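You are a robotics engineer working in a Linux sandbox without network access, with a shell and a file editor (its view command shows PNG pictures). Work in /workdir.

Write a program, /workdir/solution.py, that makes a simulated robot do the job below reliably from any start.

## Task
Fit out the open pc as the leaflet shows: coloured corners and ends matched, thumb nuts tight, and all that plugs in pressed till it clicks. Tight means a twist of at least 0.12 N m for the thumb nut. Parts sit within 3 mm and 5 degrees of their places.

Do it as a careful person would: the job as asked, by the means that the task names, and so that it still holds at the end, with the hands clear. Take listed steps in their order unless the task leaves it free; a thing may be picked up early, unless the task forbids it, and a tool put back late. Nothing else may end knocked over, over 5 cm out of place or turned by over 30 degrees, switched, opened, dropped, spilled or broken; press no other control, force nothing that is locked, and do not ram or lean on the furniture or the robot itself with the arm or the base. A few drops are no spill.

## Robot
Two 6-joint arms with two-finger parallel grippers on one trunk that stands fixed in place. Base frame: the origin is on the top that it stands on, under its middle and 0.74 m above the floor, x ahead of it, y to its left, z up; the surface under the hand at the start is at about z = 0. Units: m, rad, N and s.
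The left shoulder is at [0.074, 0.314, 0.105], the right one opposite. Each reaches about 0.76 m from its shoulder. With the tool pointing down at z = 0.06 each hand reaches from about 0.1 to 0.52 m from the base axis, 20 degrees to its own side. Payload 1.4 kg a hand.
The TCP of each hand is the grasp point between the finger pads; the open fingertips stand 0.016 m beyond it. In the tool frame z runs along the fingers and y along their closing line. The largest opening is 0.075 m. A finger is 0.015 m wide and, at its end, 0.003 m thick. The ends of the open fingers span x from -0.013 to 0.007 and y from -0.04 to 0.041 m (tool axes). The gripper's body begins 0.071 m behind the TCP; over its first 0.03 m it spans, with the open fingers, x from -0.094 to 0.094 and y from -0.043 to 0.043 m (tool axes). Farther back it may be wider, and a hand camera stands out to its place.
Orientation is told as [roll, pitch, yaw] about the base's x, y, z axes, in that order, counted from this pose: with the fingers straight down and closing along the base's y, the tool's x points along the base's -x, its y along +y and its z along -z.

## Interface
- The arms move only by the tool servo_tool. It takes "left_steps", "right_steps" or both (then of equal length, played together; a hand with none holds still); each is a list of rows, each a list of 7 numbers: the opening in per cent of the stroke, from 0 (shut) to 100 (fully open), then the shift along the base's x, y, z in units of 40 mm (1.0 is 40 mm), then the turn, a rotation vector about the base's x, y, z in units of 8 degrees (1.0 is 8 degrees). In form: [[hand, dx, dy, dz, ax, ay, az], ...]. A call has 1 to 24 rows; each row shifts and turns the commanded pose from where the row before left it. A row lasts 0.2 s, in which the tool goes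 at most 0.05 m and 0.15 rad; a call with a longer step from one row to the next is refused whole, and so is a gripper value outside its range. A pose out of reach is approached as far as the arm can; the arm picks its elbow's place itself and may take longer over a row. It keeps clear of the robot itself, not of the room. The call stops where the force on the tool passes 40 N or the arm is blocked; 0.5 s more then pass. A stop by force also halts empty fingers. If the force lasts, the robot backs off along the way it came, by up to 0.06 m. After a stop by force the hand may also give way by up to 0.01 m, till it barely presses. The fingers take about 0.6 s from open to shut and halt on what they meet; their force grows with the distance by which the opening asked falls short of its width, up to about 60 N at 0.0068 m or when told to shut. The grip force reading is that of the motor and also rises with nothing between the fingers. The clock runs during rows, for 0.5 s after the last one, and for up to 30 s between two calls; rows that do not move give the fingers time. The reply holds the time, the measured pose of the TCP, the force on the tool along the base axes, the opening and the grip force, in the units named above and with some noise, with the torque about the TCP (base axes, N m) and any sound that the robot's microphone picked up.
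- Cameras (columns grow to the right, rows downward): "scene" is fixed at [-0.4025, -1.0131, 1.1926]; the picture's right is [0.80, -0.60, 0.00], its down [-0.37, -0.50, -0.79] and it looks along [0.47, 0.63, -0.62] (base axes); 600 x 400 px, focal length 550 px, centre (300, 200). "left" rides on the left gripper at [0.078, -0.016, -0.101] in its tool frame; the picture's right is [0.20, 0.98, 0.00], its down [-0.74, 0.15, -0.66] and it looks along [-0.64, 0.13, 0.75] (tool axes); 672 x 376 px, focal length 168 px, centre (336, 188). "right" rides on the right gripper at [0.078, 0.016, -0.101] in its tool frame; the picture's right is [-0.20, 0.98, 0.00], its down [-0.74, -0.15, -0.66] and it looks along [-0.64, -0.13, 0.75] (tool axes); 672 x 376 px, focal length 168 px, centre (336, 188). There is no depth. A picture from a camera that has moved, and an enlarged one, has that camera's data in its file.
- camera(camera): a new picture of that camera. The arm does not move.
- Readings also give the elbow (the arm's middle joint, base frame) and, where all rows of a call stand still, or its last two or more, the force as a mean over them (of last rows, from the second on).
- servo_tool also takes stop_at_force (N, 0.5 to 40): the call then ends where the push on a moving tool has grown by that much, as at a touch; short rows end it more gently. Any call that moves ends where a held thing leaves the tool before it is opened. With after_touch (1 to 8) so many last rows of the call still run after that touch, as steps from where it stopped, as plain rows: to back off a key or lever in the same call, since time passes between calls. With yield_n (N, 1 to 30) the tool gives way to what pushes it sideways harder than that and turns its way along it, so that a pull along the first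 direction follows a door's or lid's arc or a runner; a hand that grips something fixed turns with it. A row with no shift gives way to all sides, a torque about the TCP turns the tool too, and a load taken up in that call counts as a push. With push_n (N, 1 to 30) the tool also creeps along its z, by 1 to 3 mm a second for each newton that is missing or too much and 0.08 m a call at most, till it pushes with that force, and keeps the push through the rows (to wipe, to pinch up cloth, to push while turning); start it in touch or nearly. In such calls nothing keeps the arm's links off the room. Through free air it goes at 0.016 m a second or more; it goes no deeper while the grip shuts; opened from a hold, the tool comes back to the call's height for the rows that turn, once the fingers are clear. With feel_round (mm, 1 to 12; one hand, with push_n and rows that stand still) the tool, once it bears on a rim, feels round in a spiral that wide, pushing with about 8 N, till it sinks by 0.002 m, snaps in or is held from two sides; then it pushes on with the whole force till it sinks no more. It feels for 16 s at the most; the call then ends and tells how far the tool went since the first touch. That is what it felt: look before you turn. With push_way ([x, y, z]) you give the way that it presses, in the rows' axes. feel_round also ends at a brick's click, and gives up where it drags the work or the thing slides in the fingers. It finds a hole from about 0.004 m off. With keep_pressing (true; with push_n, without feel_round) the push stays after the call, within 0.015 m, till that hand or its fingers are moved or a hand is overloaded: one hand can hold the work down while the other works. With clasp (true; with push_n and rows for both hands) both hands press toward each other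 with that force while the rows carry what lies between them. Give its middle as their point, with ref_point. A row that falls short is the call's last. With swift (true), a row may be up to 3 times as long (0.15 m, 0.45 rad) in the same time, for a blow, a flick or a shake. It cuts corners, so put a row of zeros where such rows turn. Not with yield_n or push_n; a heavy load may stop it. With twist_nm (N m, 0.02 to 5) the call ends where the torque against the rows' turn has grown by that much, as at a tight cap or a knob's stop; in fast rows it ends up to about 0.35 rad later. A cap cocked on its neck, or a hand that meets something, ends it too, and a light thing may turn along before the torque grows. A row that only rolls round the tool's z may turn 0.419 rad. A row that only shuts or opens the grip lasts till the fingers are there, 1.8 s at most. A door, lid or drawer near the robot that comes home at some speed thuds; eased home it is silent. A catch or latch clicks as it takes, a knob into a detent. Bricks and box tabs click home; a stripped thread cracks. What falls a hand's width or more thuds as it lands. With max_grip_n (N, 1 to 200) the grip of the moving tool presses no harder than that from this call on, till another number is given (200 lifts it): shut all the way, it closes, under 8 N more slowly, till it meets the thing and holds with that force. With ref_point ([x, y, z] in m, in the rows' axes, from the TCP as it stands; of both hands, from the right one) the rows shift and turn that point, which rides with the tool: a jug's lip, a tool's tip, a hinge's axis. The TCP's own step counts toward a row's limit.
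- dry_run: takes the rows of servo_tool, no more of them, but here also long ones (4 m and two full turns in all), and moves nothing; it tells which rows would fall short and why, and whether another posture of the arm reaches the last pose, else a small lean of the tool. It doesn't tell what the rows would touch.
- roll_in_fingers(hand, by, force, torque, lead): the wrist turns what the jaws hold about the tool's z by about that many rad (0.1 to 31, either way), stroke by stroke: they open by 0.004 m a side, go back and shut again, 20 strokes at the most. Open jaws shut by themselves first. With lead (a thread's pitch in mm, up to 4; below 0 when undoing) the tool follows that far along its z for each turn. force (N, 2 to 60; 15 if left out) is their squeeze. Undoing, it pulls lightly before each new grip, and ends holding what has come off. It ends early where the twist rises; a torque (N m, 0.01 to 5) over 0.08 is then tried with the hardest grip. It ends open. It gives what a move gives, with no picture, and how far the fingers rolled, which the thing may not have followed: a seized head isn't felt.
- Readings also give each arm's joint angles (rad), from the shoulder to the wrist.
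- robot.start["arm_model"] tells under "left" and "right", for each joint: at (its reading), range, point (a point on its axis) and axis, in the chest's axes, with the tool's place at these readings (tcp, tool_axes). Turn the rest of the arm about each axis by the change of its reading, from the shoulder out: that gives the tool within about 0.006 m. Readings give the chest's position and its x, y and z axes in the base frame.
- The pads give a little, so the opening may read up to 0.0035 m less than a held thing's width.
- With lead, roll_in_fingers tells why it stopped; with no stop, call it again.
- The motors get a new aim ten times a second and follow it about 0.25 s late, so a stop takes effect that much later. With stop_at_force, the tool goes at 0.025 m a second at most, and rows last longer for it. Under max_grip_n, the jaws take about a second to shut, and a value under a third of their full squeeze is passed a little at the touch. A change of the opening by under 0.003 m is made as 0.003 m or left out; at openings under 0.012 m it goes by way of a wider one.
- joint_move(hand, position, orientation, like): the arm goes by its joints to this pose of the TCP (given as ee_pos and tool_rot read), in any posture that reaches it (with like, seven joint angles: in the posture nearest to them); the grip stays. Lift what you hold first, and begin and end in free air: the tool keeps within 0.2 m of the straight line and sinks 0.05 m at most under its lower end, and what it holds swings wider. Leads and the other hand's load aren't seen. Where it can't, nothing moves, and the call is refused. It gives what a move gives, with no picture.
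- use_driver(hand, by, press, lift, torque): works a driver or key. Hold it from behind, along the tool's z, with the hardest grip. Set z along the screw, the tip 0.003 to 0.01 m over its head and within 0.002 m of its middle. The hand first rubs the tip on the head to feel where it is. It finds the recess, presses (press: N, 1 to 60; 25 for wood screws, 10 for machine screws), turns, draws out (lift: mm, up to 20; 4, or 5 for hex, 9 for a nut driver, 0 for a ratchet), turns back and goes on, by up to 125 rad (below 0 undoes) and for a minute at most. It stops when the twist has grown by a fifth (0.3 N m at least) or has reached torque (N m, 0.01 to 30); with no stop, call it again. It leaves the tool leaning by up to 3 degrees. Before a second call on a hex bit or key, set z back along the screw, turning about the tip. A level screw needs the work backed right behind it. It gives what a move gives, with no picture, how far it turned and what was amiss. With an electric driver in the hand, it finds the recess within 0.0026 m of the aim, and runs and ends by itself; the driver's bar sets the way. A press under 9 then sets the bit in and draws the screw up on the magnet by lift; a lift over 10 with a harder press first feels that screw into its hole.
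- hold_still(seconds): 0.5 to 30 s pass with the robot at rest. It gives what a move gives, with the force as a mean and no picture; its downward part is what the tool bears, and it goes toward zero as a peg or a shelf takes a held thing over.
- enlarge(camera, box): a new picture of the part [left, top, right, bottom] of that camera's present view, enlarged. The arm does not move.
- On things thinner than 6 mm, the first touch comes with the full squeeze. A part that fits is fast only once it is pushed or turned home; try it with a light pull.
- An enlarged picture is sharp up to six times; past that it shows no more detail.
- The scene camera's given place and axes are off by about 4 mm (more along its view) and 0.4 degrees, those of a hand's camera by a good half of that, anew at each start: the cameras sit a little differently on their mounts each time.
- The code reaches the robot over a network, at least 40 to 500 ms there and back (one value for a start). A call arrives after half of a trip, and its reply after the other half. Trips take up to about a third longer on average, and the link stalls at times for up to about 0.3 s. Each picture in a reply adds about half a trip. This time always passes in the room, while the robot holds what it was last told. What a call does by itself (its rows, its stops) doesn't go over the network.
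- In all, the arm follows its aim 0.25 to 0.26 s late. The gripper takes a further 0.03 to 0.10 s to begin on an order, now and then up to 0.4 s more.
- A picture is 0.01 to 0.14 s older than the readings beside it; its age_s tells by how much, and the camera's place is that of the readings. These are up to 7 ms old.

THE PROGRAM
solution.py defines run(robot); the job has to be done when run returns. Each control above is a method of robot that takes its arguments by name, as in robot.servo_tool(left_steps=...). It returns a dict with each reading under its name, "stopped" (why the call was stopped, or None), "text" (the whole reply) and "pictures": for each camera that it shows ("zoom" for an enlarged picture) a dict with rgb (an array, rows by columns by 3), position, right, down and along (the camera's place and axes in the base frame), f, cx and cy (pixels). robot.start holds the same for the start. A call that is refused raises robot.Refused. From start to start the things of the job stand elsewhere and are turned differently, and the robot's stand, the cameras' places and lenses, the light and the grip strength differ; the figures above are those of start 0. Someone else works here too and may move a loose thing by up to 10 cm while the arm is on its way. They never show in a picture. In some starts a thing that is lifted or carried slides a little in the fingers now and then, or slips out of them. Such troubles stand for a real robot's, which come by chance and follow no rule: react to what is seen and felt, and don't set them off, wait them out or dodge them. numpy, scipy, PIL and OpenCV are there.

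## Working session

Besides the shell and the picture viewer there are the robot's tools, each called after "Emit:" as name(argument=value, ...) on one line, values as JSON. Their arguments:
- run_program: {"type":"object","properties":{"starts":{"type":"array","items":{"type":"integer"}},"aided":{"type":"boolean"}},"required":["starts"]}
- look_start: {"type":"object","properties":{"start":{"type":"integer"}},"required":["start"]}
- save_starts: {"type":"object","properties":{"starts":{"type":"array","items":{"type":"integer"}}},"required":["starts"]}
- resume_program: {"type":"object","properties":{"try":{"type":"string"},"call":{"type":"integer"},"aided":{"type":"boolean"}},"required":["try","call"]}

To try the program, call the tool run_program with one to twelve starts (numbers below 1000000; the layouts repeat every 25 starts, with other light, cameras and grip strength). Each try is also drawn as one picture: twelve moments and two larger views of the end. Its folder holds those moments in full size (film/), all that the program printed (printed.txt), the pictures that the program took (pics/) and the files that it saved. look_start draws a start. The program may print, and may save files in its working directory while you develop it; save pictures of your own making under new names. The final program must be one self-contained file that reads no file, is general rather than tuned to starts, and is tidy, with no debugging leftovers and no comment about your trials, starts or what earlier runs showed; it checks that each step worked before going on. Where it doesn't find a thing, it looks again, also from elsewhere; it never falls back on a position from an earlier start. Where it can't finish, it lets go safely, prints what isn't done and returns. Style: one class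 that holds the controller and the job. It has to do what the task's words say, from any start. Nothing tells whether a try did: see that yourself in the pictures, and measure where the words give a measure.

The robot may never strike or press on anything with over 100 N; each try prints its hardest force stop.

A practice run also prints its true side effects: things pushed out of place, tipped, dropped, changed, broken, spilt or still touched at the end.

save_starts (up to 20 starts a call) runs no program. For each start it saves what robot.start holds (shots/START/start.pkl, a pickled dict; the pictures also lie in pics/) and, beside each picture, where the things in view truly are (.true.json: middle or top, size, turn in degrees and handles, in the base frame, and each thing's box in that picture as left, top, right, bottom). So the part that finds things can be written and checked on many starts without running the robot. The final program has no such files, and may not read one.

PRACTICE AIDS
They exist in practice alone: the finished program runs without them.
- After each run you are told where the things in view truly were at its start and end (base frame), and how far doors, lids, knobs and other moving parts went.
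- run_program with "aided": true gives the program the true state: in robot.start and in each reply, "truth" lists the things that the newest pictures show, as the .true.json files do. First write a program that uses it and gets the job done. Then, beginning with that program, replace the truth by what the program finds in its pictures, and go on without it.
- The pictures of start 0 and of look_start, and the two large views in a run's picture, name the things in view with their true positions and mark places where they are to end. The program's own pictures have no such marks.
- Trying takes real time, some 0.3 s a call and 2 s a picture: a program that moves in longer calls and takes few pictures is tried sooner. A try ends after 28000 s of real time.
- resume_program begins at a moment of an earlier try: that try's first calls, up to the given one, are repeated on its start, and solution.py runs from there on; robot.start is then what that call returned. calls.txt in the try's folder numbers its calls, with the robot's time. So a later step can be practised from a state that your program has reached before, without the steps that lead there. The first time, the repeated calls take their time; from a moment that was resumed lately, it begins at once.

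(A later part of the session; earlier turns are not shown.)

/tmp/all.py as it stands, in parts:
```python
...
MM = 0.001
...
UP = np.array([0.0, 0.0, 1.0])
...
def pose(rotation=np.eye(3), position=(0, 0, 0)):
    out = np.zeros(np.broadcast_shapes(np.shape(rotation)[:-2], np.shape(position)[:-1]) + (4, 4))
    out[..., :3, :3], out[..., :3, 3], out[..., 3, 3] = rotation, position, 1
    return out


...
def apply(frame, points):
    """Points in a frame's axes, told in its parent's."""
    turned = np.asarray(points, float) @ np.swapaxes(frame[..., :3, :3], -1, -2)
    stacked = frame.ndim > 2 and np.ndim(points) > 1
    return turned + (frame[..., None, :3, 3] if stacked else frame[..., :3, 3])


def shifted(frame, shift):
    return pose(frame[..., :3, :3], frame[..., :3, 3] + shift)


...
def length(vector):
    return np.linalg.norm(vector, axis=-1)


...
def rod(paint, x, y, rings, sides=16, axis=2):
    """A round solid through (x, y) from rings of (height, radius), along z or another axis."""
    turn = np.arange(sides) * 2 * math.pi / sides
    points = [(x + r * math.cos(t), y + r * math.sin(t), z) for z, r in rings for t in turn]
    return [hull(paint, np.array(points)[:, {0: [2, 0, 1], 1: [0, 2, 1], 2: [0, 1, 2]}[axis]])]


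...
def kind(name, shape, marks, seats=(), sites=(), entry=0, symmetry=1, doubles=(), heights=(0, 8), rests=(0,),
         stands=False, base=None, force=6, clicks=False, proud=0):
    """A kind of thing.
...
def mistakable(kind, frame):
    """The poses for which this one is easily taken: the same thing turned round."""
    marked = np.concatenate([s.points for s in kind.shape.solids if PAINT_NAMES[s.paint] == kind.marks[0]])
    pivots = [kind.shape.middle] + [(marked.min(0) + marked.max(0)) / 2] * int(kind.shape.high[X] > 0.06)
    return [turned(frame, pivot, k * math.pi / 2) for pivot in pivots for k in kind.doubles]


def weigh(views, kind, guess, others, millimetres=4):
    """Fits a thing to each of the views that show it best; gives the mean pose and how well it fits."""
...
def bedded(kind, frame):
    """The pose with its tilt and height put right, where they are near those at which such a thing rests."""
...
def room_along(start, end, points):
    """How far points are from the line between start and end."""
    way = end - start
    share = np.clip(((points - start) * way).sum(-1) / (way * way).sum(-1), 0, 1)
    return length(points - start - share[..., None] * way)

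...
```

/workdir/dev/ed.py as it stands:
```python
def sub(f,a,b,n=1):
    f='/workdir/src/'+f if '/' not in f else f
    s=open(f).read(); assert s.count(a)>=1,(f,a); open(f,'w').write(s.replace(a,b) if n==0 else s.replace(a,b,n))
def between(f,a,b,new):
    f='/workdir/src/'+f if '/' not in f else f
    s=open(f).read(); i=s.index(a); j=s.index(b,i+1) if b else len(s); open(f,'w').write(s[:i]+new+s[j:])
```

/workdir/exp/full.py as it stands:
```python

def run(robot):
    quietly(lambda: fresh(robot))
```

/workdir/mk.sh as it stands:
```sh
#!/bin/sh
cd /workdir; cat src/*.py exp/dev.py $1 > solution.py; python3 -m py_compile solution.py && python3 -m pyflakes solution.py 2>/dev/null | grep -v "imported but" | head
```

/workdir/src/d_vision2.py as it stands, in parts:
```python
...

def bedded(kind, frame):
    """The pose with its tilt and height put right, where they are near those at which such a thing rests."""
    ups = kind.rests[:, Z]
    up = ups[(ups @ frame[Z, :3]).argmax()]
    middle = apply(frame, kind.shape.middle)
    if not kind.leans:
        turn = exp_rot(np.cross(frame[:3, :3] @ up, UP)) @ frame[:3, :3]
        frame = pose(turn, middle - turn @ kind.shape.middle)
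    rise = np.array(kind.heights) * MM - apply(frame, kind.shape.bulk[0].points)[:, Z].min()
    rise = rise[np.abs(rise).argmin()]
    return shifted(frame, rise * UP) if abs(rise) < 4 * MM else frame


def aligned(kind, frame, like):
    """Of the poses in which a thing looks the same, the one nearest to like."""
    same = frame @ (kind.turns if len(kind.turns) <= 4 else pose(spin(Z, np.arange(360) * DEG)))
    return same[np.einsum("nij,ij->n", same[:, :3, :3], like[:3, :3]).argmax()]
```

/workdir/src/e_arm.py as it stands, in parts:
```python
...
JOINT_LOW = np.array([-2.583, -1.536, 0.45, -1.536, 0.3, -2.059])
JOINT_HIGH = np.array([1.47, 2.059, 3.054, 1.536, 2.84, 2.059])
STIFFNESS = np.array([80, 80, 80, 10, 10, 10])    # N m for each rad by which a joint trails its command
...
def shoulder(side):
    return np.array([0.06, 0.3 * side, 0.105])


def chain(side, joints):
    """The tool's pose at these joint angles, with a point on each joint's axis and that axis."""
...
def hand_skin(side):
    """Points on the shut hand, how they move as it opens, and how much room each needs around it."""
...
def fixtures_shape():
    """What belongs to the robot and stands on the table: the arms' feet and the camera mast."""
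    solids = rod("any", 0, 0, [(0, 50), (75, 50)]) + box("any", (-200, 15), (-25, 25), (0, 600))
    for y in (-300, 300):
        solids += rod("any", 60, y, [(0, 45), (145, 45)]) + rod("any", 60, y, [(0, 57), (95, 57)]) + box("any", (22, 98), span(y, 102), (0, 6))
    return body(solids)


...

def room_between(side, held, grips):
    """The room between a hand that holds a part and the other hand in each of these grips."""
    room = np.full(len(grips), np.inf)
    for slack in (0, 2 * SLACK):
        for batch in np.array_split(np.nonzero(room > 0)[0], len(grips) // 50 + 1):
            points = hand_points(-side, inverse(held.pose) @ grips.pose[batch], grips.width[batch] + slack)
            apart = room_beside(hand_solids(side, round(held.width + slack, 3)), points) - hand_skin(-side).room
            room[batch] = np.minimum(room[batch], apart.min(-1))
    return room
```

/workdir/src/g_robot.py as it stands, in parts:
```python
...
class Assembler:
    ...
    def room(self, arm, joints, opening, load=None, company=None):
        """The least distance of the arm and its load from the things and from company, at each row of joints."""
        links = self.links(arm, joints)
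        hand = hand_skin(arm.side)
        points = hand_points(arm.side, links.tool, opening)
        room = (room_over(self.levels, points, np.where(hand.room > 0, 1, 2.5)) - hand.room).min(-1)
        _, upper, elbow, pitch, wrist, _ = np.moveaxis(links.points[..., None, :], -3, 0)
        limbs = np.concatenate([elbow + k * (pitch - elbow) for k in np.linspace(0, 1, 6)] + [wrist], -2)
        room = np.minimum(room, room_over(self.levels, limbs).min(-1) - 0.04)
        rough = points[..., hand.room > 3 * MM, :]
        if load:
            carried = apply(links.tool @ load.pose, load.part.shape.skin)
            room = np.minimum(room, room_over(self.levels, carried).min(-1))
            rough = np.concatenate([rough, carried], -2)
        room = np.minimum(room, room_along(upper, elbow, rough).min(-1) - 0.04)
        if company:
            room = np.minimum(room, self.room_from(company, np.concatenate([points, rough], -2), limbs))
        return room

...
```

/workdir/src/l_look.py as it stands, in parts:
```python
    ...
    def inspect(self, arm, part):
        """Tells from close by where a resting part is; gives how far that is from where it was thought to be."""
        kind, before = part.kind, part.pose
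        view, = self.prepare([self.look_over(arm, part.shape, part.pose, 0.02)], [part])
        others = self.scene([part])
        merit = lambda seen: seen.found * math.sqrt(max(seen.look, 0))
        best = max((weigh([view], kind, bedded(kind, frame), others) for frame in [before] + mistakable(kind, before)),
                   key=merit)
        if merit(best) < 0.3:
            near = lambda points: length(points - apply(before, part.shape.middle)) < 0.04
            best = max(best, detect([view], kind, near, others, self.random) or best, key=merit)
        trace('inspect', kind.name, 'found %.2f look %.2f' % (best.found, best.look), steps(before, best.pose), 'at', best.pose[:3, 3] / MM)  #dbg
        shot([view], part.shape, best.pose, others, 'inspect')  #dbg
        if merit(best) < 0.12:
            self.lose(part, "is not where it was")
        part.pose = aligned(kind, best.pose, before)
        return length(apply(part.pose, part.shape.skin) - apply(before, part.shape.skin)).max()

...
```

```bash
cd /workdir; cat > /tmp/e.py <<'E'
exec(open('/workdir/dev/ed.py').read())
sub('e_arm.py','np.array([1.47, 2.059','np.array([3.019, 2.059')
sub('e_arm.py',' + rod("any", 60, y, [(0, 57), (95, 57)]) + box',' + box')
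sub('e_arm.py','''def room_between(''','''def room_to_trunk(side, joints, opening):
    """How far an arm is from where the robot halts it, lest it meet an arm's foot or the mast."""
    links, hand = chain(side, joints), hand_skin(side)
    points = apply(links.tool, (hand.points + hand.opens * np.max(opening))[hand.room > 0][::2])
    points[..., Y] = np.abs(points[..., Y])
    foot, mast = shoulder(1) * [1, 1, 0], np.array([[0.038, 0, 0], [-0.12, 0, 0.6]])
    room = np.minimum(room_along(foot, foot + 0.07 * UP, points) - 0.083, room_along(*mast, points) - 0.028)
    return np.minimum(room.min(-1), length(links.points[..., 2, :2]) - 0.085)


def room_between(''')
sub('g_robot.py','''        if company:
            room =''','''        barred = room_to_trunk(arm.side, joints, opening)
        room = np.where(barred < 0, np.minimum(room, barred), room)
        if company:
            room =''')
sub('l_look.py','''        best = max((weigh([view], kind, bedded(kind, frame), others) for frame in [before] + mistakable(kind, before)),
                   key=merit)''','''        best = max((weigh([view], kind, bedded(kind, frame), others) for frame in [before] + mistakable(kind, before)),
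                   key=merit)''')
E
python3 /tmp/e.py; grep -n "inspect\|take\b" runs/030_start11/log.txt | head -20; sed -n 1,60p runs/030_start11/log.txt | cut -c1-200
```

```text
6:[231] inspect thumb nut found 0.61 look 0.43 [-0.7  1.4 -0.   3.3 -0.7  0. ] at [168.1 135.9   1.2]
17:[254] inspect thumb nut found 0.57 look 0.54 [ 0.2  3.1  0.3  1.  -1.7  0.4] at [168.1 322.9   2.1]
81:[527] inspect thumb nut found 0.62 look 0.46 [ 1.   2.3  0.2 -0.3  0.7 -0. ] at [165.8 137.3   5.2]
== 2.0 thumb nut
[226] plan thumb nut holds [6, 0] ends [0.6 inf] cost 10.8 left hand_over
[226] plan thumb nut holds [0, 0] ends [0.6 inf] cost inf
[226] plan thumb nut holds [12, 0] ends [0.6 inf] cost 11.2 left hand_over
[226] plan thumb nut holds [8, 0] ends [0.6 inf] cost 11.6 left hand_over
[231] inspect thumb nut found 0.61 look 0.43 [-0.7  1.4 -0.   3.3 -0.7  0. ] at [168.1 135.9   1.2]
Trying again: the fingers met something over the thumb nut.
[243] plan thumb nut holds [0, 0] ends [0.8 inf] cost inf
[243] plan thumb nut holds [0, 0] ends [0.6 inf] cost inf
[243] plan thumb nut holds [12, 0] ends [0.7 inf] cost 11.6 left hand_over
[243] plan thumb nut holds [8, 0] ends [0.7 inf] cost 11.9 left hand_over
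Trying again: the left arm was held up: out of reach.
[250] plan thumb nut holds [0, 0] ends [0.7 inf] cost inf
[250] plan thumb nut holds [0, 0] ends [0.7 inf] cost inf
[250] plan thumb nut holds [12, 0] ends [0.6 inf] cost inf
[250] plan thumb nut holds [8, 0] ends [0.7 inf] cost 12.0 left hand_over
[254] inspect thumb nut found 0.57 look 0.54 [ 0.2  3.1  0.3  1.  -1.7  0.4] at [168.1 322.9   2.1]
[265] load thumb nut views 1 found 0.43 width 15.5 [-0.1  0.9 -0.3 -1.  -0.1  0.3]
[265] plan thumb nut holds [1, 0] ends [ 1. inf] cost 10.1 left hand_over
[272]    register right found 0.49 [-0.2 -0.1 -0.7] [ 1.1 -1.5  2. ]
[272] load thumb nut views 2 found 0.40 width 15.5 [-0.1  1.5 -0.3  1.4 -0.4 -2.5]
[276] offer found 0.41 [-0.4 -0.2  0.   0.2  1.8  1. ]
[281] offer found 0.41 [ 0.1 -0.2  0.   0.1  0.3  0.1]
[290] load thumb nut views 1 found 0.38 width 9.5 [ 0.2  0.1 -0.   0.  -0.4  0.6]
[290] plan thumb nut holds [0, 1] ends [0.7 inf] cost 5.2 right hand_over
[296]    register left found 0.45 [ 0.  -0.   0.2] [ 5.2 -0.2  2.3]
[296] load thumb nut views 2 found 0.29 width 9.5 [-0.5 -2.   0.1  1.1 -0.  -1.3]
[300] offer found 0.50 [ 0.4  0.4 -0.   5.5  4.4 -4.7]
[304] offer found 0.50 [ 0.6  0.3 -0.  -0.5  0.9  0.5]
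[313] load thumb nut views 1 found 0.37 width 15.1 [-0.5 -1.5  0.1 -1.1  0.1 -0.3]
[313] plan thumb nut holds [1, 0] ends [0.9 inf] cost 1.3 left insert
[319]    register left found 0.50 [0.  0.2 0. ] [ 0.3 -0.1  0.1]
[320]    register right found 0.61 [-0.1 -0.   0.1] [-2.   2.1 -1. ]
[320] load thumb nut views 2 found 0.43 width 15.1 [ 0.3  6.3 -0.1  2.  -0.4 -3.2]
[323]    register left found 0.44 [ 0.   0.2 -0. ] [-0.2 -0.2 -0.2]
[324]    register right found 0.61 [-0.1 -0.   0.1] [-2.   1.9 -0.9]
[324] load thumb nut views 2 found 0.48 width 15.1 [ 0.6 -0.4 -0.1 -0.   0.3 -0.1]
[337] touch [ 0.1 -0.3  0.1  0.6  0.4  4.2] height 4.2
[338]    register left found 0.42 [0.  0.3 0.2] [-0.  -0.2  0.5]
[339]    register right found 0.59 [-0.2 -0.   0.1] [-2.5  1.8 -1.1]
[339] load thumb nut views 2 found 0.42 width 15.1 [ 0.5  1.3 -0.3  0.1 -0.2  0. ]
[339]   seen [-1.   0.7  0.4  0.3 -0.3  4.9] height 5.0
[341]    press 8 moved [-0.6 -0.  -0.8] F [-1.8 -1.1  6.3]
[341] pressed 8 F [-1.8 -1.1  6.3] silent
[346]    register left found 0.48 [-0.   0.2  0.1] [-0.4 -0.1 -0.1]
[347]    register right found 0.60 [-0.2 -0.   0.1] [-2.4  1.7 -1. ]
[347] seated thumb nut views 2 found 0.44 [-0.6  0.1  0.4  0.  -0.3  4.8]
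[347] strokes left tilt 24 run 19
[353]    register left found 0.36 [ 0.1 -0.2  0.1] [ 1.3 -0.8 -0.6]
[361] stroke 180 tq 50.0 F [-7.8 -4.   0.4] [ 0.3 -1.5 -2. ] 
[371] stroke 180 tq 10.0 F [-2.1 -2.2  0.5] [ 0.3 -0.9 -1.3] 
[381] stroke 180 tq 30.0 F [-5.3 -2.5 -0.9] [ 0.5 -1.6 -1.9] 
[391] stroke 180 tq 0.0 F [-2.9 -0.6  0.4] [ 0.4 -1.1 -1.8] 
[401] stroke 180 tq 30.0 F [-5.5 -5.1  0.3] [ 0.2 -1.9 -2.5] 
[411] stroke 180 tq 50.0 F [-1.6 -1.9  2.1] [ 0.6 -1.6 -0.2] 
[421] stroke 180 tq 0.0 F [-1.9 -2.   0.6] [ 0.7 -2.1 -1.2] 
[431] stroke 180 tq -30.0 F [-4.9 -2.9  0.4] [ 0.7 -1.5 -1.9] 
[442] stroke 179 tq 20.0 F [-4.1 -2.   0.9] [ 0.5 -1.7 -2.4] 
[452] stroke 180 tq 50.0 F [-6.4 -3.   0.4] [ 0.5 -1.7 -1.9] 
[463] stroke 180 tq 30.0 F [-1.8 -2.6  0.6] [ 0.7 -0.8 -1.9] 
```

```bash
cd /workdir; cat > /tmp/e.py <<'E'
exec(open('/workdir/dev/ed.py').read())
sub('d_vision2.py','''def bedded(kind, frame):
    """The pose with its tilt and height put right, where they are near those at which such a thing rests."""''','''def bedded(kind, frame, eye):
    """The pose with its tilt and its distance from an eye put right, where such a thing would rest near there."""''')
sub('d_vision2.py','''    return shifted(frame, rise * UP) if abs(rise) < 4 * MM else frame''','''    return shifted(frame, rise * (eye - middle) / (eye - middle)[Z]) if rise > -4 * MM else frame''')
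sub('l_look.py','''        best = max((weigh([view], kind, bedded(kind, frame), others) for frame in [before] + mistakable(kind, before)),
                   key=merit)''','''        rest = lambda frame: bedded(kind, frame, view.pose[:3, 3])
        best = max((weigh([view], kind, rest(frame), others) for frame in [before] + mistakable(kind, before)), key=merit)''')
sub('l_look.py','''        part.pose = aligned(kind, best.pose, before)''','''        part.pose = aligned(kind, rest(best.pose), before)''')
E
python3 /tmp/e.py; grep -n "bedded" src/*.py; ./mk.sh exp/full.py
```

```text
src/d_vision2.py:295:def bedded(kind, frame, eye):
src/l_look.py:34:        rest = lambda frame: bedded(kind, frame, view.pose[:3, 3])
```

```bash
cd /workdir; cat > /tmp/e.py <<'E'
exec(open('/workdir/dev/ed.py').read())
sub('d_vision2.py','''    rise = np.array(kind.heights) * MM - apply(frame, kind.shape.bulk[0].points)[:, Z].min()
    rise = rise[np.abs(rise).argmin()]
    return shifted(frame, rise * (eye - middle) / (eye - middle)[Z]) if rise > -4 * MM else frame''','''    lowest = apply(frame, kind.shape.bulk[0].points)[:, Z].min()
    rise = min(np.r_[0, kind.heights] * MM - lowest, key=abs)
    return shifted(frame, rise * (eye - middle) / (eye - middle)[Z]) if lowest < 0 or abs(rise) < 4 * MM else frame''')
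E
python3 /tmp/e.py; ./mk.sh exp/full.py
```

```text
(no output)
```

Emit:
run_program(starts=[0,1,4,5,6,8])

```text
start 0: the program ran to its end; ended at 14250 s after 6943 calls; force stops 7, the hardest at 41 N; side effects: none; picture: runs/032_start0/film.png
truly, at the start (base frame, m): processor middle [0.266, -0.085, 0.023], turned -94.0 degrees; large heat sink middle [0.41, -0.112, 0.018], turned -90.0 degrees; white case fan middle [0.254, -0.191, 0.036], turned -94.0 degrees; power supply middle [0.502, -0.119, 0.028], turned -2.0 degrees; thumb nut middle [0.201, 0.102, 0.008], turned 88.0 degrees; thumb nut middle [0.42, -0.264, 0.008], turned -79.0 degrees; thumb nut middle [0.107, 0.056, 0.008], turned -118.0 degrees; small heat sink middle [0.383, -0.207, 0.01], turned -91.0 degrees; memory module middle [0.212, 0.428, 0.029], turned -93.0 degrees; memory module middle [0.256, 0.425, 0.029], turned -93.0 degrees; graphics card middle [0.352, 0.421, 0.043], turned -93.0 degrees; network card middle [0.573, 0.384, 0.006], turned 8.0 degrees; disk drive middle [0.4, 0.418, 0.046], turned -93.0 degrees; disk drive middle [0.445, 0.415, 0.046], turned -93.0 degrees; plus key cap middle [0.424, -0.331, 0.006], turned -82.0 degrees; num lock key cap middle [0.348, -0.334, 0.006], turned -108.0 degrees
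truly, at the end (base frame, m): 
RESULT 0.0:49 1.0:107/2 2.0:272 2.1:247 2.2:217 2.3:227/1 3.0:FAIL 4.0:57 5.0:69 6.0:FAIL 6.1:FAIL 7.0:143/2 8.0:FAIL 9.0:FAIL 9.1:426/1 10.0:FAIL calls 6943 time 14250 cpu 405 MB 332

start 1: the program ran to its end; ended at 9834 s after 4911 calls; force stops 3, the hardest at 41 N; side effects: pc supply is still touched; picture: runs/032_start1/film.png
truly, at the start (base frame, m): processor middle [0.268, -0.392, 0.023], turned -93.0 degrees; large heat sink middle [0.151, -0.414, 0.018], turned 149.0 degrees; white case fan middle [0.259, -0.498, 0.036], turned -93.0 degrees; power supply middle [0.531, -0.41, 0.028], turned 94.0 degrees; thumb nut middle [0.397, -0.433, 0.008], turned 21.0 degrees; thumb nut middle [0.188, -0.262, 0.008], turned 24.0 degrees; thumb nut middle [0.187, -0.015, 0.008], turned 88.0 degrees; thumb nut middle [0.332, -0.406, 0.016], turned 81.0 degrees; red cooler fan middle [0.533, -0.504, 0.008], turned 179.0 degrees; small heat sink middle [0.392, -0.381, 0.01], turned 135.0 degrees; memory module middle [0.206, 0.185, 0.029], turned -104.0 degrees; memory module middle [0.248, 0.174, 0.029], turned -104.0 degrees; graphics card middle [0.342, 0.151, 0.043], turned -104.0 degrees; network card middle [0.291, 0.26, 0.017], turned -78.0 degrees; disk drive middle [0.388, 0.138, 0.046], turned -104.0 degrees; disk drive middle [0.433, 0.127, 0.046], turned -104.0 degrees
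truly, at the end (base frame, m): large heat sink middle [0.18, 0.009, 0.041], turned 3.0 degrees; white case fan middle [0.103, 0.006, 0.04], turned 92.0 degrees; power supply middle [0.172, -0.2, 0.047], turned 30.0 degrees; thumb nut middle [0.217, 0.048, 0.049], turned 19.0 degrees; red cooler fan middle [0.18, 0.009, 0.059], turned 3.0 degrees; small heat sink middle [0.264, -0.116, 0.023], turned -178.0 degrees; memory module middle [0.247, -0.017, 0.032], turned 92.0 degrees; memory module middle [0.063, 0.035, 0.004], turned -88.0 degrees; graphics card middle [0.159, -0.072, 0.046], turned 2.0 degrees; network card middle [0.133, -0.125, 0.042], turned 4.0 degrees; disk drive middle [0.312, -0.088, 0.044], turned 92.0 degrees; disk drive middle [0.348, -0.086, 0.044], turned 93.0 degrees; open pc middle [0.228, -0.039, 0.02], turned 2.0 degrees; purple usb lead middle [0.212, 0.46, 0.003]; purple usb plug middle [0.316, 0.429, 0.005], turned -90.0 degrees; purple usb plug middle [0.316, 0.491, 0.005], turned -90.0 degrees
RESULT 0.0:59 1.0:59 2.0:385 2.1:596/1 2.2:257 2.3:FAIL 3.0:62/1 4.0:42 5.0:74 6.0:1258/7 6.1:FAIL 7.0:419/1 8.0:64 9.0:323/5 9.1:FAIL 10.0:FAIL calls 4911 time 9834 cpu 267 MB 346

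start 4: the program ran to its end; ended at 9900 s after 5350 calls; force stops 12, the hardest at 46 N; side effects: none; picture: runs/032_start4/film.png
truly, at the start (base frame, m): processor middle [0.261, -0.054, 0.023], turned -90.0 degrees; large heat sink middle [0.396, -0.079, 0.018], turned -86.0 degrees; white case fan middle [0.257, -0.16, 0.036], turned -90.0 degrees; power supply middle [0.58, -0.166, 0.028], turned -128.0 degrees; thumb nut middle [0.122, 0.147, 0.008], turned -135.0 degrees; thumb nut middle [0.138, -0.188, 0.008], turned 29.0 degrees; thumb nut middle [0.5, -0.077, 0.008], turned -67.0 degrees; red cooler fan middle [0.097, -0.069, 0.008], turned 23.0 degrees; small heat sink middle [0.377, -0.196, 0.01], turned -99.0 degrees; memory module middle [0.273, 0.416, 0.029], turned -88.0 degrees; memory module middle [0.317, 0.417, 0.029], turned -88.0 degrees; graphics card middle [0.413, 0.421, 0.043], turned -88.0 degrees; network card middle [0.17, 0.375, 0.006], turned 111.0 degrees; disk drive middle [0.461, 0.422, 0.046], turned -88.0 degrees; disk drive middle [0.507, 0.423, 0.046], turned -88.0 degrees; plus key cap middle [0.424, -0.281, 0.006], turned -82.0 degrees
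truly, at the end (base frame, m): large heat sink middle [0.452, 0.221, 0.041], turned -76.0 degrees; white case fan middle [0.432, 0.297, 0.04], turned -165.0 degrees; power supply middle [0.102, 0.115, 0.028], turned 135.0 degrees; thumb nut middle [0.498, 0.195, 0.049], turned -52.0 degrees; thumb nut middle [0.406, 0.248, 0.049], turned -10.0 degrees; thumb nut middle [0.425, 0.176, 0.049], turned -82.0 degrees; red cooler fan middle [0.452, 0.221, 0.059], turned 104.0 degrees; small heat sink middle [0.348, 0.114, 0.023], turned 104.0 degrees; memory module middle [0.126, -0.011, 0.004], turned -90.0 degrees; memory module middle [0.449, 0.126, 0.032], turned 15.0 degrees; graphics card middle [0.368, 0.225, 0.046], turned -75.0 degrees; network card middle [0.311, 0.24, 0.042], turned -75.0 degrees; disk drive middle [0.385, 0.073, 0.044], turned 15.0 degrees; disk drive middle [0.381, 0.505, 0.019], turned -63.0 degrees; two key cap middle [0.276, -0.392, 0.006], turned -108.0 degrees; three key cap middle [0.279, -0.336, 0.006], turned -68.0 degrees
RESULT 0.0:159 1.0:61 2.0:290 2.1:226 2.2:235 2.3:336/2 3.0:95 4.0:52 5.0:63 6.0:FAIL 6.1:1279/5 7.0:116 8.0:400/5 9.0:60 9.1:FAIL 10.0:FAIL calls 5350 time 9900 cpu 261 MB 343

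start 5: the program ran to its end; ended at 6545 s after 3254 calls; force stops 1, the hardest at 40 N; side effects: none; picture: runs/032_start5/film.png
truly, at the start (base frame, m): processor middle [0.261, -0.154, 0.023], turned -90.0 degrees; large heat sink middle [0.41, -0.164, 0.018], turned -90.0 degrees; white case fan middle [0.257, -0.26, 0.036], turned -90.0 degrees; power supply middle [0.504, -0.137, 0.028], turned -1.0 degrees; thumb nut middle [0.212, 0.003, 0.008], turned -167.0 degrees; thumb nut middle [0.196, -0.245, 0.008], turned 156.0 degrees; thumb nut middle [0.166, 0.084, 0.008], turned -144.0 degrees; thumb nut middle [0.145, -0.25, 0.008], turned 147.0 degrees; red cooler fan middle [0.486, -0.264, 0.008], turned 127.0 degrees; small heat sink middle [0.116, -0.149, 0.01], turned 83.0 degrees; memory module middle [0.271, 0.36, 0.029], turned -89.0 degrees; memory module middle [0.315, 0.36, 0.029], turned -89.0 degrees; graphics card middle [0.182, 0.182, 0.008], turned -12.0 degrees; network card middle [0.171, 0.36, 0.006], turned -108.0 degrees; disk drive middle [0.459, 0.362, 0.046], turned -89.0 degrees; disk drive middle [0.505, 0.363, 0.046], turned -89.0 degrees
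truly, at the end (base frame, m): large heat sink middle [0.417, 0.109, 0.041], turned -90.0 degrees; white case fan middle [0.417, 0.185, 0.04], turned 0.0 degrees; power supply middle [0.423, -0.037, 0.034], turned -90.0 degrees; thumb nut middle [0.454, 0.07, 0.049], turned -25.0 degrees; thumb nut middle [0.379, 0.145, 0.049], turned 56.0 degrees; thumb nut middle [0.454, 0.145, 0.049], turned 60.0 degrees; thumb nut middle [0.146, -0.25, 0.008], turned 144.0 degrees; red cooler fan middle [0.417, 0.109, 0.059], turned 90.0 degrees; small heat sink middle [0.288, 0.03, 0.023], turned 89.0 degrees; memory module middle [0.388, 0.043, 0.032], turned 0.0 degrees; memory module middle [0.387, 0.017, 0.032], turned 0.0 degrees; graphics card middle [0.337, 0.133, 0.046], turned -90.0 degrees; network card middle [0.285, 0.162, 0.042], turned -91.0 degrees; disk drive middle [0.314, -0.019, 0.044], turned 0.0 degrees; disk drive middle [0.313, -0.055, 0.044], turned 0.0 degrees; three key cap middle [0.279, -0.436, 0.006], turned -68.0 degrees
RESULT 0.0:57 1.0:66 2.0:328 2.1:290 2.2:246/1 2.3:FAIL 3.0:229/1 4.0:51 5.0:74 6.0:252 6.1:106 7.0:494/2 8.0:85 9.0:202/2 9.1:279/3 10.0:246/5 calls 3254 time 6545 cpu 170 MB 332

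start 6: the program ran to its end; ended at 5553 s after 3083 calls; force stops 1, the hardest at 46 N; side effects: pc supply is still touched; picture: runs/032_start6/film.png
truly, at the start (base frame, m): processor middle [0.193, -0.212, 0.023], turned -85.0 degrees; large heat sink middle [0.083, -0.114, 0.018], turned 165.0 degrees; white case fan middle [0.198, -0.318, 0.036], turned -85.0 degrees; power supply middle [0.462, -0.195, 0.028], turned -5.0 degrees; thumb nut middle [0.494, -0.275, 0.008], turned -21.0 degrees; thumb nut middle [0.564, -0.289, 0.008], turned -13.0 degrees; thumb nut middle [0.203, 0.1, 0.008], turned -128.0 degrees; thumb nut middle [0.591, -0.342, 0.008], turned 178.0 degrees; red cooler fan middle [0.445, -0.356, 0.008], turned -80.0 degrees; small heat sink middle [0.613, -0.242, 0.01], turned -179.0 degrees; memory module middle [0.27, 0.326, 0.029], turned -92.0 degrees; memory module middle [0.314, 0.325, 0.029], turned -92.0 degrees; graphics card middle [0.504, 0.417, 0.013], turned -178.0 degrees; network card middle [0.165, 0.296, 0.006], turned 63.0 degrees; disk drive middle [0.457, 0.319, 0.046], turned -92.0 degrees; disk drive middle [0.503, 0.317, 0.046], turned -92.0 degrees
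truly, at the end (base frame, m): large heat sink middle [0.316, 0.301, 0.041], turned 75.0 degrees; white case fan middle [0.337, 0.376, 0.04], turned -16.0 degrees; power supply middle [0.123, 0.069, 0.083], turned -1.0 degrees; thumb nut middle [0.363, 0.327, 0.049], turned 9.0 degrees; thumb nut middle [0.342, 0.255, 0.049], turned -94.0 degrees; thumb nut middle [0.29, 0.347, 0.049], turned 151.0 degrees; thumb nut middle [0.27, 0.275, 0.053], turned -68.0 degrees; red cooler fan middle [0.316, 0.301, 0.059], turned 164.0 degrees; small heat sink middle [0.613, -0.242, 0.01], turned -179.0 degrees; memory module middle [0.266, 0.221, 0.032], turned -16.0 degrees; memory module middle [0.273, 0.248, 0.035], turned -16.0 degrees; graphics card middle [0.511, 0.523, 0.034], turned 170.0 degrees; disk drive middle [0.422, 0.456, 0.046], turned -106.0 degrees; disk drive middle [0.121, 0.004, 0.005], turned -47.0 degrees; one key cap middle [0.279, -0.436, 0.006], turned -71.0 degrees; three key cap middle [0.279, -0.486, 0.006], turned -68.0 degrees
RESULT 0.0:48 1.0:63 2.0:382 2.1:361 2.2:283/1 2.3:FAIL 3.0:77 4.0:FAIL 5.0:79 6.0:105 6.1:208 7.0:FAIL 8.0:FAIL 9.0:FAIL 9.1:FAIL 10.0:FAIL calls 3083 time 5553 cpu 203 MB 342

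start 8: the program ran to its end; ended at 3661 s after 1907 calls; force stops 0; side effects: none; picture: runs/032_start8/film.png
truly, at the start (base frame, m): large heat sink middle [0.403, -0.254, 0.018], turned -86.0 degrees; white case fan middle [0.259, -0.358, 0.036], turned -90.0 degrees; power supply middle [0.539, -0.342, 0.028], turned 19.0 degrees; thumb nut middle [0.16, -0.392, 0.008], turned 85.0 degrees; thumb nut middle [0.216, -0.017, 0.008], turned -169.0 degrees; thumb nut middle [0.075, -0.11, 0.008], turned 80.0 degrees; thumb nut middle [0.368, -0.415, 0.008], turned 121.0 degrees; red cooler fan middle [0.444, -0.378, 0.008], turned -74.0 degrees; small heat sink middle [0.485, -0.46, 0.01], turned 113.0 degrees; memory module middle [0.262, 0.27, 0.029], turned -92.0 degrees; memory module middle [0.306, 0.268, 0.029], turned -92.0 degrees; graphics card middle [0.392, 0.35, 0.04], turned 81.0 degrees; network card middle [0.166, 0.202, 0.006], turned 174.0 degrees; disk drive middle [0.45, 0.262, 0.046], turned -92.0 degrees; disk drive middle [0.496, 0.26, 0.046], turned -92.0 degrees; slotted foam holder middle [0.38, 0.265, 0.014], turned -92.0 degrees
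truly, at the end (base frame, m): large heat sink middle [0.417, 0.016, 0.041], turned -89.0 degrees; white case fan middle [0.259, -0.358, 0.036], turned -90.0 degrees; power supply middle [0.539, -0.342, 0.028], turned 19.0 degrees; thumb nut middle [0.455, -0.021, 0.049], turned -54.0 degrees; thumb nut middle [0.455, 0.054, 0.049], turned 31.0 degrees; thumb nut middle [0.356, -0.011, 0.02], turned 165.0 degrees; thumb nut middle [0.38, 0.053, 0.049], turned -96.0 degrees; red cooler fan middle [0.444, -0.378, 0.008], turned -74.0 degrees; small heat sink middle [0.485, -0.46, 0.01], turned 113.0 degrees; memory module middle [0.262, 0.27, 0.029], turned -92.0 degrees; memory module middle [0.306, 0.268, 0.029], turned -92.0 degrees; graphics card middle [0.392, 0.35, 0.04], turned 81.0 degrees; network card middle [0.166, 0.202, 0.006], turned 174.0 degrees; disk drive middle [0.45, 0.262, 0.046], turned -92.0 degrees; disk drive middle [0.496, 0.26, 0.046], turned -92.0 degrees; purple usb lead middle [0.212, 0.56, 0.003]
~~~~~^^^^^
  File "solution.py", line 1889, in relax
    self.ease(arm, arm.joints, 2)
    ~~~~~~~~~^^^^^^^^^^^^^^^^^^^^
  File "solution.py", line 1866, in ease
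    reply = self.send(arm, chain(arm.side, start + shares[:, None] * (joints - start)).tool, rest, **options)
  File "solution.py", line 1336, in send
    reply = self.note(self.robot.servo_tool(**{arm.name + "_steps": rows[first:first + 24].tolist()}, **options))
                      ~~~~~~~~~~~~~~~~~~~~~^^^^^^^^^^^^^^^^^^^^^^^^^^^^^^^^^^^^^^^^^^^^^^^^^^^^^^^^^^^^^^^^^^^^^
  File "solution.py", line 2355, in call
    s.n+=1; r=f(**a); s.t=r.get('time_s',s.t)
              ~^^^^^
           ~~~~~~~~~~~~^^
Refused: row 1 steps farther than a row can; nothing moved
```

```bash
cd /workdir; cat > dev/lg.sh <<'E'
#!/bin/sh
# summary of troubles in runs
for d in /workdir/runs/$1*; do echo "--- $(basename $d)"; grep -E "^==|Trying|FAILED|HEARD|While|Error" $d/log.txt | sed 's/Trying again: //; s/^== /\n/' | cut -c1-${2:-90} | uniq -c | awk '{c=$1; $1=""; printf "%s%s", $0, (c>1? " x" c ";":";")} END{print ""}' | sed 's/; *;/\n/g' | grep ";.*[a-z]" ; done
E
chmod +x dev/lg.sh; dev/lg.sh 032
```

```text
--- 032_start0
; 0.0 processor
 1.0 large heat sink; the left arm was held up: stopped in row 4 (left hand): the held thing left the tool; the; the large heat sink slipped out of the fingers.
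 2.3 thumb nut; no way was found to fit the thumb nut.
 3.0 red cooler fan; no way was found to fit the red cooler fan. x8; FAILED red cooler fan Trouble(Trouble('no way was found to fit the red cooler fan'))
 6.0 memory module; the memory module does not click. x3; the left arm was held up: out of reach.; the memory module does not click. x4; FAILED memory module Trouble(Trouble('the memory module does not click'))
 6.1 memory module; the memory module is not where it was. x4; no clear way for the left arm.; the memory module is not where it was. x3; FAILED memory module Trouble(Trouble('the memory module is not where it was'))
 7.0 network card; no way was found to fit the network card.; the seat of the network card could not be made out.
 8.0 graphics card; the graphics card does not click.; the left arm was held up: out of reach.; the seat of the graphics card could not be made out. x4; the graphics card is not where it was. x2; FAILED graphics card Trouble(Trouble('the graphics card is not where it was'))
 9.0 disk drive; the disk drive does not go into its seat. x8; FAILED disk drive Trouble(Trouble('the disk drive does not go into its seat'))
 9.1 disk drive; the disk drive does not go into its seat.
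 10.0 power supply; the right arm was held up: stopped in row 6 (right hand): the held thing left the tool; th; the power supply slipped out of the fingers.; the power supply does not go into its seat. x2; something lies where the power supply was to be set down. x2; no clear way for the left arm.; the power supply does not go into its seat.; FAILED power supply Trouble(Trouble('the power supply does not go into its seat'));
--- 032_start1
; 0.0 processor
 2.1 thumb nut; the thumb nut does not go into its seat.
 2.3 thumb nut; no way was found to fit the thumb nut. x8; FAILED thumb nut Trouble(Trouble('no way was found to fit the thumb nut'))
 3.0 red cooler fan; no clear way for the right arm.
 6.0 memory module; the memory module does not click.; the memory module does not go into its seat.; the memory module does not click. x2; no clear way for the right arm.; no clear way for the left arm. x2
 6.1 memory module; the memory module does not click.; no clear way for the right arm.; the memory module does not go into its seat.; no clear way for the right arm. x5; FAILED memory module Trouble(Trouble('no clear way for the right arm'))
 7.0 network card; the network card does not go into its seat.
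 9.0 disk drive; the disk drive does not click.; [4189] HEARD pop; the seat of the disk drive could not be made out. x4
 9.1 disk drive; the seat of the disk drive could not be made out.; the disk drive does not click.; the seat of the disk drive could not be made out. x2; the fingers missed the disk drive.; the right arm was held up: stopped in row 9 (right hand): the held thing left the tool; th; the disk drive slipped out of the fingers.; the disk drive is not where it was.; FAILED disk drive Trouble(Trouble('the disk drive is not where it was'))
 10.0 power supply; no clear way for the right arm. x2; the seat of the power supply could not be made out.; no clear way for the right arm.; the seat of the power supply could not be made out. x2; the right arm was held up: out of reach.; no clear way for the right arm.; FAILED power supply Trouble(Trouble('no clear way for the right arm')); While letting go, no clear way for the right arm. x2;
--- 032_start4
; 0.0 processor
 2.3 thumb nut; no way was found to fit the thumb nut.; no clear way for the right arm.
 6.0 memory module; the left arm was held up: stopped in row 6 (left hand): the held thing left the tool; the; the memory module does not go into its seat.; the memory module does not click. x3; the memory module does not go into its seat. x3; FAILED memory module Trouble(Trouble('the memory module does not go into its seat'))
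 6.1 memory module; the memory module does not go into its seat.; the memory module does not click.; the memory module does not go into its seat. x3
 8.0 graphics card; the left arm was held up: stopped in row 6 (left hand): the held thing left the tool; the; the graphics card slipped out of the fingers.; no clear way for the right arm.; the graphics card does not click. x2
 9.1 disk drive; no clear way for the left arm. x2; the left arm was held up: stopped in row 5 (left hand): the held thing left the tool; the; the disk drive slipped out of the fingers.; no way was found to fit the disk drive. x4; FAILED disk drive Trouble(Trouble('no way was found to fit the disk drive'))
 10.0 power supply; no clear way for the right arm.; the left arm was held up: stopped in row 9 (left hand): the force on the tool passed its l; the left arm was held up: stopped in row 8 (left hand): the arm was blocked; the commanded; the left arm was held up: stopped in row 15 (left hand): the force on the tool passed its; the left arm was held up: stopped in row 6 (left hand): the force on the tool passed its l; the left arm was held up: stopped in row 5 (left hand): the force on the tool passed its l; the left arm was held up: stopped in row 9 (left hand): the force on the tool passed its l; the left arm was held up: stopped in row 4 (left hand): the force on the tool passed its l; FAILED power supply Trouble(Trouble('the left arm was held up: stopped in row 4 (left hand; While letting go, no clear way for the left arm.;
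--- 032_start5
; 0.0 processor
 2.2 thumb nut; no way was found to fit the thumb nut.
 2.3 thumb nut; no way was found to fit the thumb nut. x8; FAILED thumb nut Trouble(Trouble('no way was found to fit the thumb nut'))
 3.0 red cooler fan; the red cooler fan does not go into its seat.
 7.0 network card; the network card does not go into its seat.; the fingers missed the network card.
 9.0 disk drive; the disk drive does not click.; [2610] HEARD pop; the disk drive does not click.; [2677] HEARD pop
 9.1 disk drive; no clear way for the left arm.; the disk drive does not click.; [2868] HEARD pop; the disk drive does not click.; [2965] HEARD pop
 10.0 power supply; the seat of the power supply could not be made out. x2; the left arm was held up: stopped in row 5 (left hand): the held thing left the tool; the; the power supply slipped out of the fingers.; no clear way for the right arm.;
--- 032_start6
; 0.0 processor
 2.2 thumb nut; no way was found to fit the thumb nut.
 2.3 thumb nut; no way was found to fit the thumb nut. x7; no clear way for the left arm.; FAILED thumb nut Trouble(Trouble('no clear way for the left arm'))
 4.0 small heat sink; no way was found to fit the small heat sink. x8; FAILED small heat sink Trouble(Trouble('no way was found to fit the small heat sink'))
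 7.0 network card; the left arm was held up: stopped in row 15 (left hand): the force on the tool passed its; no way was found to fit the network card. x3; the right arm was held up: out of reach.; no way was found to fit the network card. x2; the right arm was held up: out of reach.; FAILED network card Trouble(Trouble('the right arm was held up: out of reach'))
 8.0 graphics card; no way was found to fit the graphics card. x8; FAILED graphics card Trouble(Trouble('no way was found to fit the graphics card'))
 9.0 disk drive; the disk drive is not where it was.; no clear way for the left arm.; the seat of the disk drive could not be made out. x6; FAILED disk drive Trouble(Trouble('the seat of the disk drive could not be made out'))
 9.1 disk drive; the disk drive is not where it was.; no clear way for the right arm.; the fingers missed the disk drive. x2; the disk drive is not where it was. x3; no clear way for the right arm.; FAILED disk drive Trouble(Trouble('no clear way for the right arm'))
 10.0 power supply; the seat of the power supply could not be made out. x8; FAILED power supply Trouble(Trouble('the seat of the power supply could not be made out')); While letting go, no clear way for the left arm.; While letting go, something lies where the power supply was to be set down.;
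--- 032_start8
; 0.0 processor
 2.3 thumb nut; no way was found to fit the thumb nut.; no clear way for the right arm.; the thumb nut is not to be seen in its seat.; While clearing the hands, the left arm was held up: out of reach.; no thumb nut was found.; the right arm was held up: out of reach.; FAILED thumb nut Refused('row 1 steps farther than a row can; nothing moved');
```

```bash
cd /workdir
for d in runs/032_start*; do echo $d $(ls $d/pics | grep -c png) pics; ls -l --time-style=+%H:%M:%S $d/state_*after* $d/state_*stock* | awk '{printf "%s %s | ", $6, substr($7,index($7,"state_")+6,4)}'; echo; done; du -sh runs; df -h /workdir | tail -1; head -5 runs/032_start5/calls.txt
```

```text
runs/032_start0 907 pics
01:47:44 0118 | 01:49:19 0167 | 01:51:58 0274 | 02:01:22 0546 | 02:11:17 0793 | 02:21:32 1010 | 02:31:31 1237 | 02:34:19 1361 | 02:36:30 1418 | 02:39:18 1487 | 04:01:21 2784 | 04:05:54 2987 | 04:11:54 3130 | 04:42:46 3682 | 06:52:23 5754 | 07:21:26 6180 | 08:17:45 6939 | 
runs/032_start1 642 pics
01:47:39 0116 | 01:49:32 0175 | 01:51:23 0234 | 02:03:37 0619 | 02:23:24 1215 | 02:34:51 1472 | 02:37:35 1595 | 02:39:45 1657 | 02:41:14 1699 | 02:44:13 1773 | 04:00:12 3031 | 04:30:34 3548 | 04:55:40 3967 | 04:58:42 4031 | 05:13:34 4354 | 05:44:00 4814 | 
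runs/032_start4 672 pics
01:47:17 0118 | 01:52:04 0277 | 01:53:44 0338 | 02:03:47 0628 | 02:12:03 0854 | 02:21:40 1089 | 02:35:15 1425 | 02:38:59 1520 | 02:41:00 1572 | 02:43:38 1635 | 04:11:25 3140 | 05:28:38 4419 | 05:33:18 4535 | 05:57:27 4935 | 06:00:05 4995 | 06:04:09 5157 | 
runs/032_start5 444 pics
01:47:33 0118 | 01:49:26 0175 | 01:51:29 0241 | 02:02:20 0569 | 02:13:54 0859 | 02:23:29 1105 | 02:26:20 1229 | 02:35:53 1458 | 02:37:43 1509 | 02:40:33 1583 | 02:56:51 1835 | 03:03:36 1941 | 03:33:14 2435 | 03:36:49 2520 | 03:47:54 2722 | 04:02:23 3001 | 04:10:27 3247 | 
runs/032_start6 597 pics
01:47:14 0117 | 01:48:45 0165 | 01:50:27 0228 | 02:01:49 0610 | 02:14:53 0971 | 02:25:04 1254 | 02:31:02 1480 | 02:33:20 1557 | 02:35:49 1680 | 02:38:58 1759 | 02:44:42 1864 | 02:57:59 2072 | 03:01:49 2231 | 03:04:18 2351 | 03:12:22 2598 | 03:17:32 2841 | 
runs/032_start8 266 pics
01:47:47 0117 | 01:49:19 0166 | 01:51:10 0227 | 02:06:21 0735 | 02:26:00 1357 | 02:37:46 1625 | 
3.0G	runs
/dev/vda        252G  4.6G   77G   6% /
1 3.2 s servo_tool
2 4.1 s joint_move
3 5.8 s hold_still
4 6.0 s camera
5 8.0 s servo_tool
```

```bash
cd /workdir; sec(){ awk -v a="== $2" '/^==/{p=index($0,a)==1} p' runs/032_start$1/log.txt; }; sec 0 6.0 | grep -v register | cut -c1-150 | head -90
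```

```text
== 6.0 memory module
[1487] plan memory module holds [12, 0] ends [1.2 3.3] cost 10.4 left hand_over
[1487] plan memory module holds [12, 0] ends [1.2 3.3] cost 1.9 left insert
[1492] inspect memory module found 0.54 look 0.41 [-0.  -0.2 -0.1  0.1 -1.9  0.1] at [242.5 428.8  11.7]
[1503] load memory module views 1 found 0.53 width 6.0 [ 0.4  0.7 -0.3  0.8 -0.6 -0.4]
[1503] plan memory module holds [1, 0] ends [1.2 3.3] cost 1.5 left insert
[1509] load memory module views 2 found 0.46 width 6.0 [-0.5 -0.3  0.3  0.1  0.  -0.5]
[1516] load memory module views 2 found 0.46 width 6.0 [-0.1  0.   0.  -0.  -0.   0.1]
[1527] touch [-0.2  0.1  0.  -0.6  0.2  5. ] height 5.1
[1529] load memory module views 2 found 0.49 width 6.0 [-0.1 -0.1  0.  -0.1  0.  -0. ]
[1529]   seen [-0.1  0.1  0.  -0.8  0.7  5.7] height 5.7
[1545] touch [0.1 0.  0.  0.2 1.2 6.1] height 6.2
[1547] load memory module views 2 found 0.48 width 6.0 [-0.1  0.  -0.1  0.1  0.   0.2]
[1547]   seen [ 0.2  0.1  0.1 -0.1  0.8  5.2] height 5.3
[1569] touch [-0.1 -0.1  0.1  0.1  0.1  3. ] height 3.1
[1571] load memory module views 2 found 0.48 width 6.0 [-0.   0.   0.1 -0.   0.   0. ]
[1571]   seen [-0.2 -0.2  0.1  1.8  0.6  4.1] height 4.3
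[1596] touch [-0.7 -0.4  0.   0.8 -0.6  6.2] height 6.7
[1598] load memory module views 2 found 0.50 width 6.0 [-0.1 -0.2  0.  -0.   0.  -0. ]
[1598]   seen [-0.5 -0.8  0.1  1.7  0.5  5.6] height 6.5
[1623] touch [ 0.  -0.3  0.   0.7  0.2  2.4] height 2.7
[1625] load memory module views 2 found 0.46 width 6.0 [ 0.   0.5 -0.1 -0.  -0.  -0. ]
[1625]   seen [-0.   0.4  0.1 -1.3  0.7  3.8] height 4.2
[1647] touch [-0.   0.3 -0.  -1.1  1.   5.1] height 5.4
[1649] load memory module views 2 found 0.46 width 6.0 [-0.1  0.  -0.   0.1  0.  -0.1]
[1649]   seen [ 0.1  0.5  0.  -1.2  0.6  4.4] height 5.0
[1681] touch [-0.2 -0.5  0.   4.8 -2.5  8.7] height 9.3
[1683] load memory module views 2 found 0.52 width 6.0 [-1.1 -0.2  0.2 -0.   0.2  0. ]
[1683]   seen [ 0.7 -0.9 -0.3  7.3 -1.4  9.1] height 10.2
[1711] touch [-0.1 -0.1  0.  -0.1 -0.7  0.4] height 0.5
[1713] load memory module views 2 found 0.46 width 6.0 [-3.6 -0.4  0.4 -0.2  0.3 -0.2]
[1713]   seen [ 3.3 -0.3 -0.4 -3.  -1.8  0.5] height 1.1
[1715]    press 8 moved [-0.3 -0.1 -1.5] F [ 1.8 -1.2  9.6]
[1716]    press 16 moved [-0.4  0.2 -2.5] F [ 0.5 -0.5 16.5]
[1717]    press 22 moved [-0.4  0.2 -3.5] F [-1.6  0.1 21.9]
[1718]    press 27 moved [-1.1  0.6 -5. ] F [-1.7  0.6 24.5]
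[1719]    press 31 moved [-2.2  1.3 -8.8] F [-1.2 -0.6 28. ]
[1720]    press 35 moved [ -1.9   2.1 -10.4] F [ 0.1 -1.  32.4]
[1721]    press 38 moved [ -1.7   2.1 -11.1] F [-2.9 -0.3 33.8]
[1722] STOPPED stopped in row 5 (left hand): the arm was blocked; the commanded pose is now the measured one
[1722]    press 41 moved [-3.9 -0.5  0.2] F [ 0.7 -0.3  2.2]
[1722] pressed 41 F [ 0.7 -0.3  2.2] silent
[1724]    press 8 moved [ 0.6  1.  -1.5] F [-1.3 -0.4 11.2]
[1725]    press 16 moved [ 0.4  1.5 -3. ] F [-3.9  0.4 17.6]
[1726]    press 22 moved [ 0.4  1.3 -4.3] F [-3.6 -0.2 24. ]
[1727]    press 27 moved [-1.   2.  -7.1] F [-2.7 -1.4 29.6]
[1728]    press 31 moved [ -1.5   2.4 -10.4] F [-4.4 -0.4 29.9]
[1729]    press 35 moved [ -1.6   2.4 -11.1] F [-2.6 -0.7 34.5]
[1730] STOPPED stopped in row 6 (left hand): the arm was blocked; the commanded pose is now the measured one
[1730]    press 38 moved [-4.5 -0.3  0. ] F [ 0.4 -0.6  1.3]
[1730] pressed 38 F [ 0.4 -0.6  1.3] silent
[1732]    press 8 moved [ 0.4  1.3 -1.3] F [-1.2 -0.8 11.9]
[1733]    press 16 moved [ 0.4  1.4 -2.9] F [-2.8 -0.5 18. ]
[1734]    press 22 moved [ 0.6  1.4 -3.9] F [-2.9 -0.1 23.8]
[1735]    press 27 moved [-0.9  2.1 -5.9] F [-2.1 -1.5 28.3]
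[1736]    press 31 moved [-1.6  2.3 -9.9] F [-0.6 -1.8 31.1]
[1737]    press 35 moved [ -1.6   2.4 -10.9] F [-1.8 -1.1 34.1]
[1738] STOPPED stopped in row 5 (left hand): the arm was blocked; the commanded pose is now the measured one
[1738]    press 38 moved [-4.5 -0.1  0.4] F [ 0.9 -0.7  1.8]
[1738] pressed 38 F [ 0.9 -0.7  1.8] silent
Trying again: the memory module does not click.
[1746] plan memory module holds [1, 0] ends [1.7 3.3] cost 10.3 left hand_over
[1754] load memory module views 2 found 0.56 width 6.0 [ 0.4 -2.1 -0.2  0.2 -0.   1. ]
[1757] offer found 0.34 [ 0.2 -0.1  0.5  2.8 -2.1  1.2]
[1761] offer found 0.31 [ 0.1  0.   0.   0.5 -0.1  0.5]
[1771] load memory module views 1 found 0.43 width 6.0 [-0.6  0.3 -0.2 -0.1 -0.2 -0. ]
[1771] plan memory module holds [0, 1] ends [1.9 3.7] cost 6.2 right hand_over
[1779] load memory module views 2 found 0.54 width 6.0 [-0.3 -2.2  0.   4.2  0.1  1.8]
[1782] offer found 0.60 [-0.  -0.1 -0.2  3.   1.3 -1.5]
[1786] offer found 0.58 [-0.1 -0.2 -0.1  0.  -0.2 -0.1]
[1796] load memory module views 1 found 0.51 width 6.0 [ 0.5 -0.3 -0.1  0.1 -0.5  0.4]
[1796] plan memory module holds [1, 0] ends [1.9 3.4] cost 1.5 left insert
[1802] load memory module views 2 found 0.44 width 6.0 [-0.3  0.2  0.  -0.1 -0.2 -0.9]
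[1805] load memory module views 2 found 0.43 width 6.0 [-0.  -0.   0.1  0.  -0.1 -0. ]
[1818] touch [-0.  -0.1 -0.   0.2 -0.2  5.5] height 5.6
[1820] load memory module views 2 found 0.45 width 6.0 [ 0.1 -0.1 -0.  -0.   0.   0.1]
[1820]   seen [-0.1 -0.2 -0.   0.3  0.3  6. ] height 6.3
[1833] touch [-0.  -0.2  0.  -0.   0.2  5.5] height 5.8
[1835] load memory module views 2 found 0.47 width 6.0 [-0.  0.  0.  0. -0.  0.]
[1835]   seen [-0.1 -0.2  0.1  0.1  0.5  6.1] height 6.3
[1846] touch [-0.1 -0.3  0.1  0.5  0.2  4.8] height 5.1
[1848] load memory module views 2 found 0.47 width 6.0 [-0.   0.1 -0.   0.   0.   0. ]
[1848]   seen [-0.  -0.1  0.1  1.5  0.1  4.2] height 4.3
[1850]    press 8 moved [-0.9 -0.3 -1.6] F [-0.5 -0.2  7.2]
[1851]    press 16 moved [-1.7 -0.1 -2.8] F [-0.9  0.9 14.1]
[1852]    press 22 moved [-2.4  0.3 -4.2] F [ 1.4 -1.1 20.9]
[1853]    press 27 moved [-4.7  1.5 -6.5] F [-1.1  0.  21.8]
[1854]    press 31 moved [ -5.5   2.  -10.4] F [ 2.1 -1.6 27. ]
[1855]    press 35 moved [ -5.9   2.2 -11.2] F [ 0.5 -1.  29.6]
[1856]    press 38 moved [ -6.    2.2 -12. ] F [-0.3 -0.1 31.5]
```

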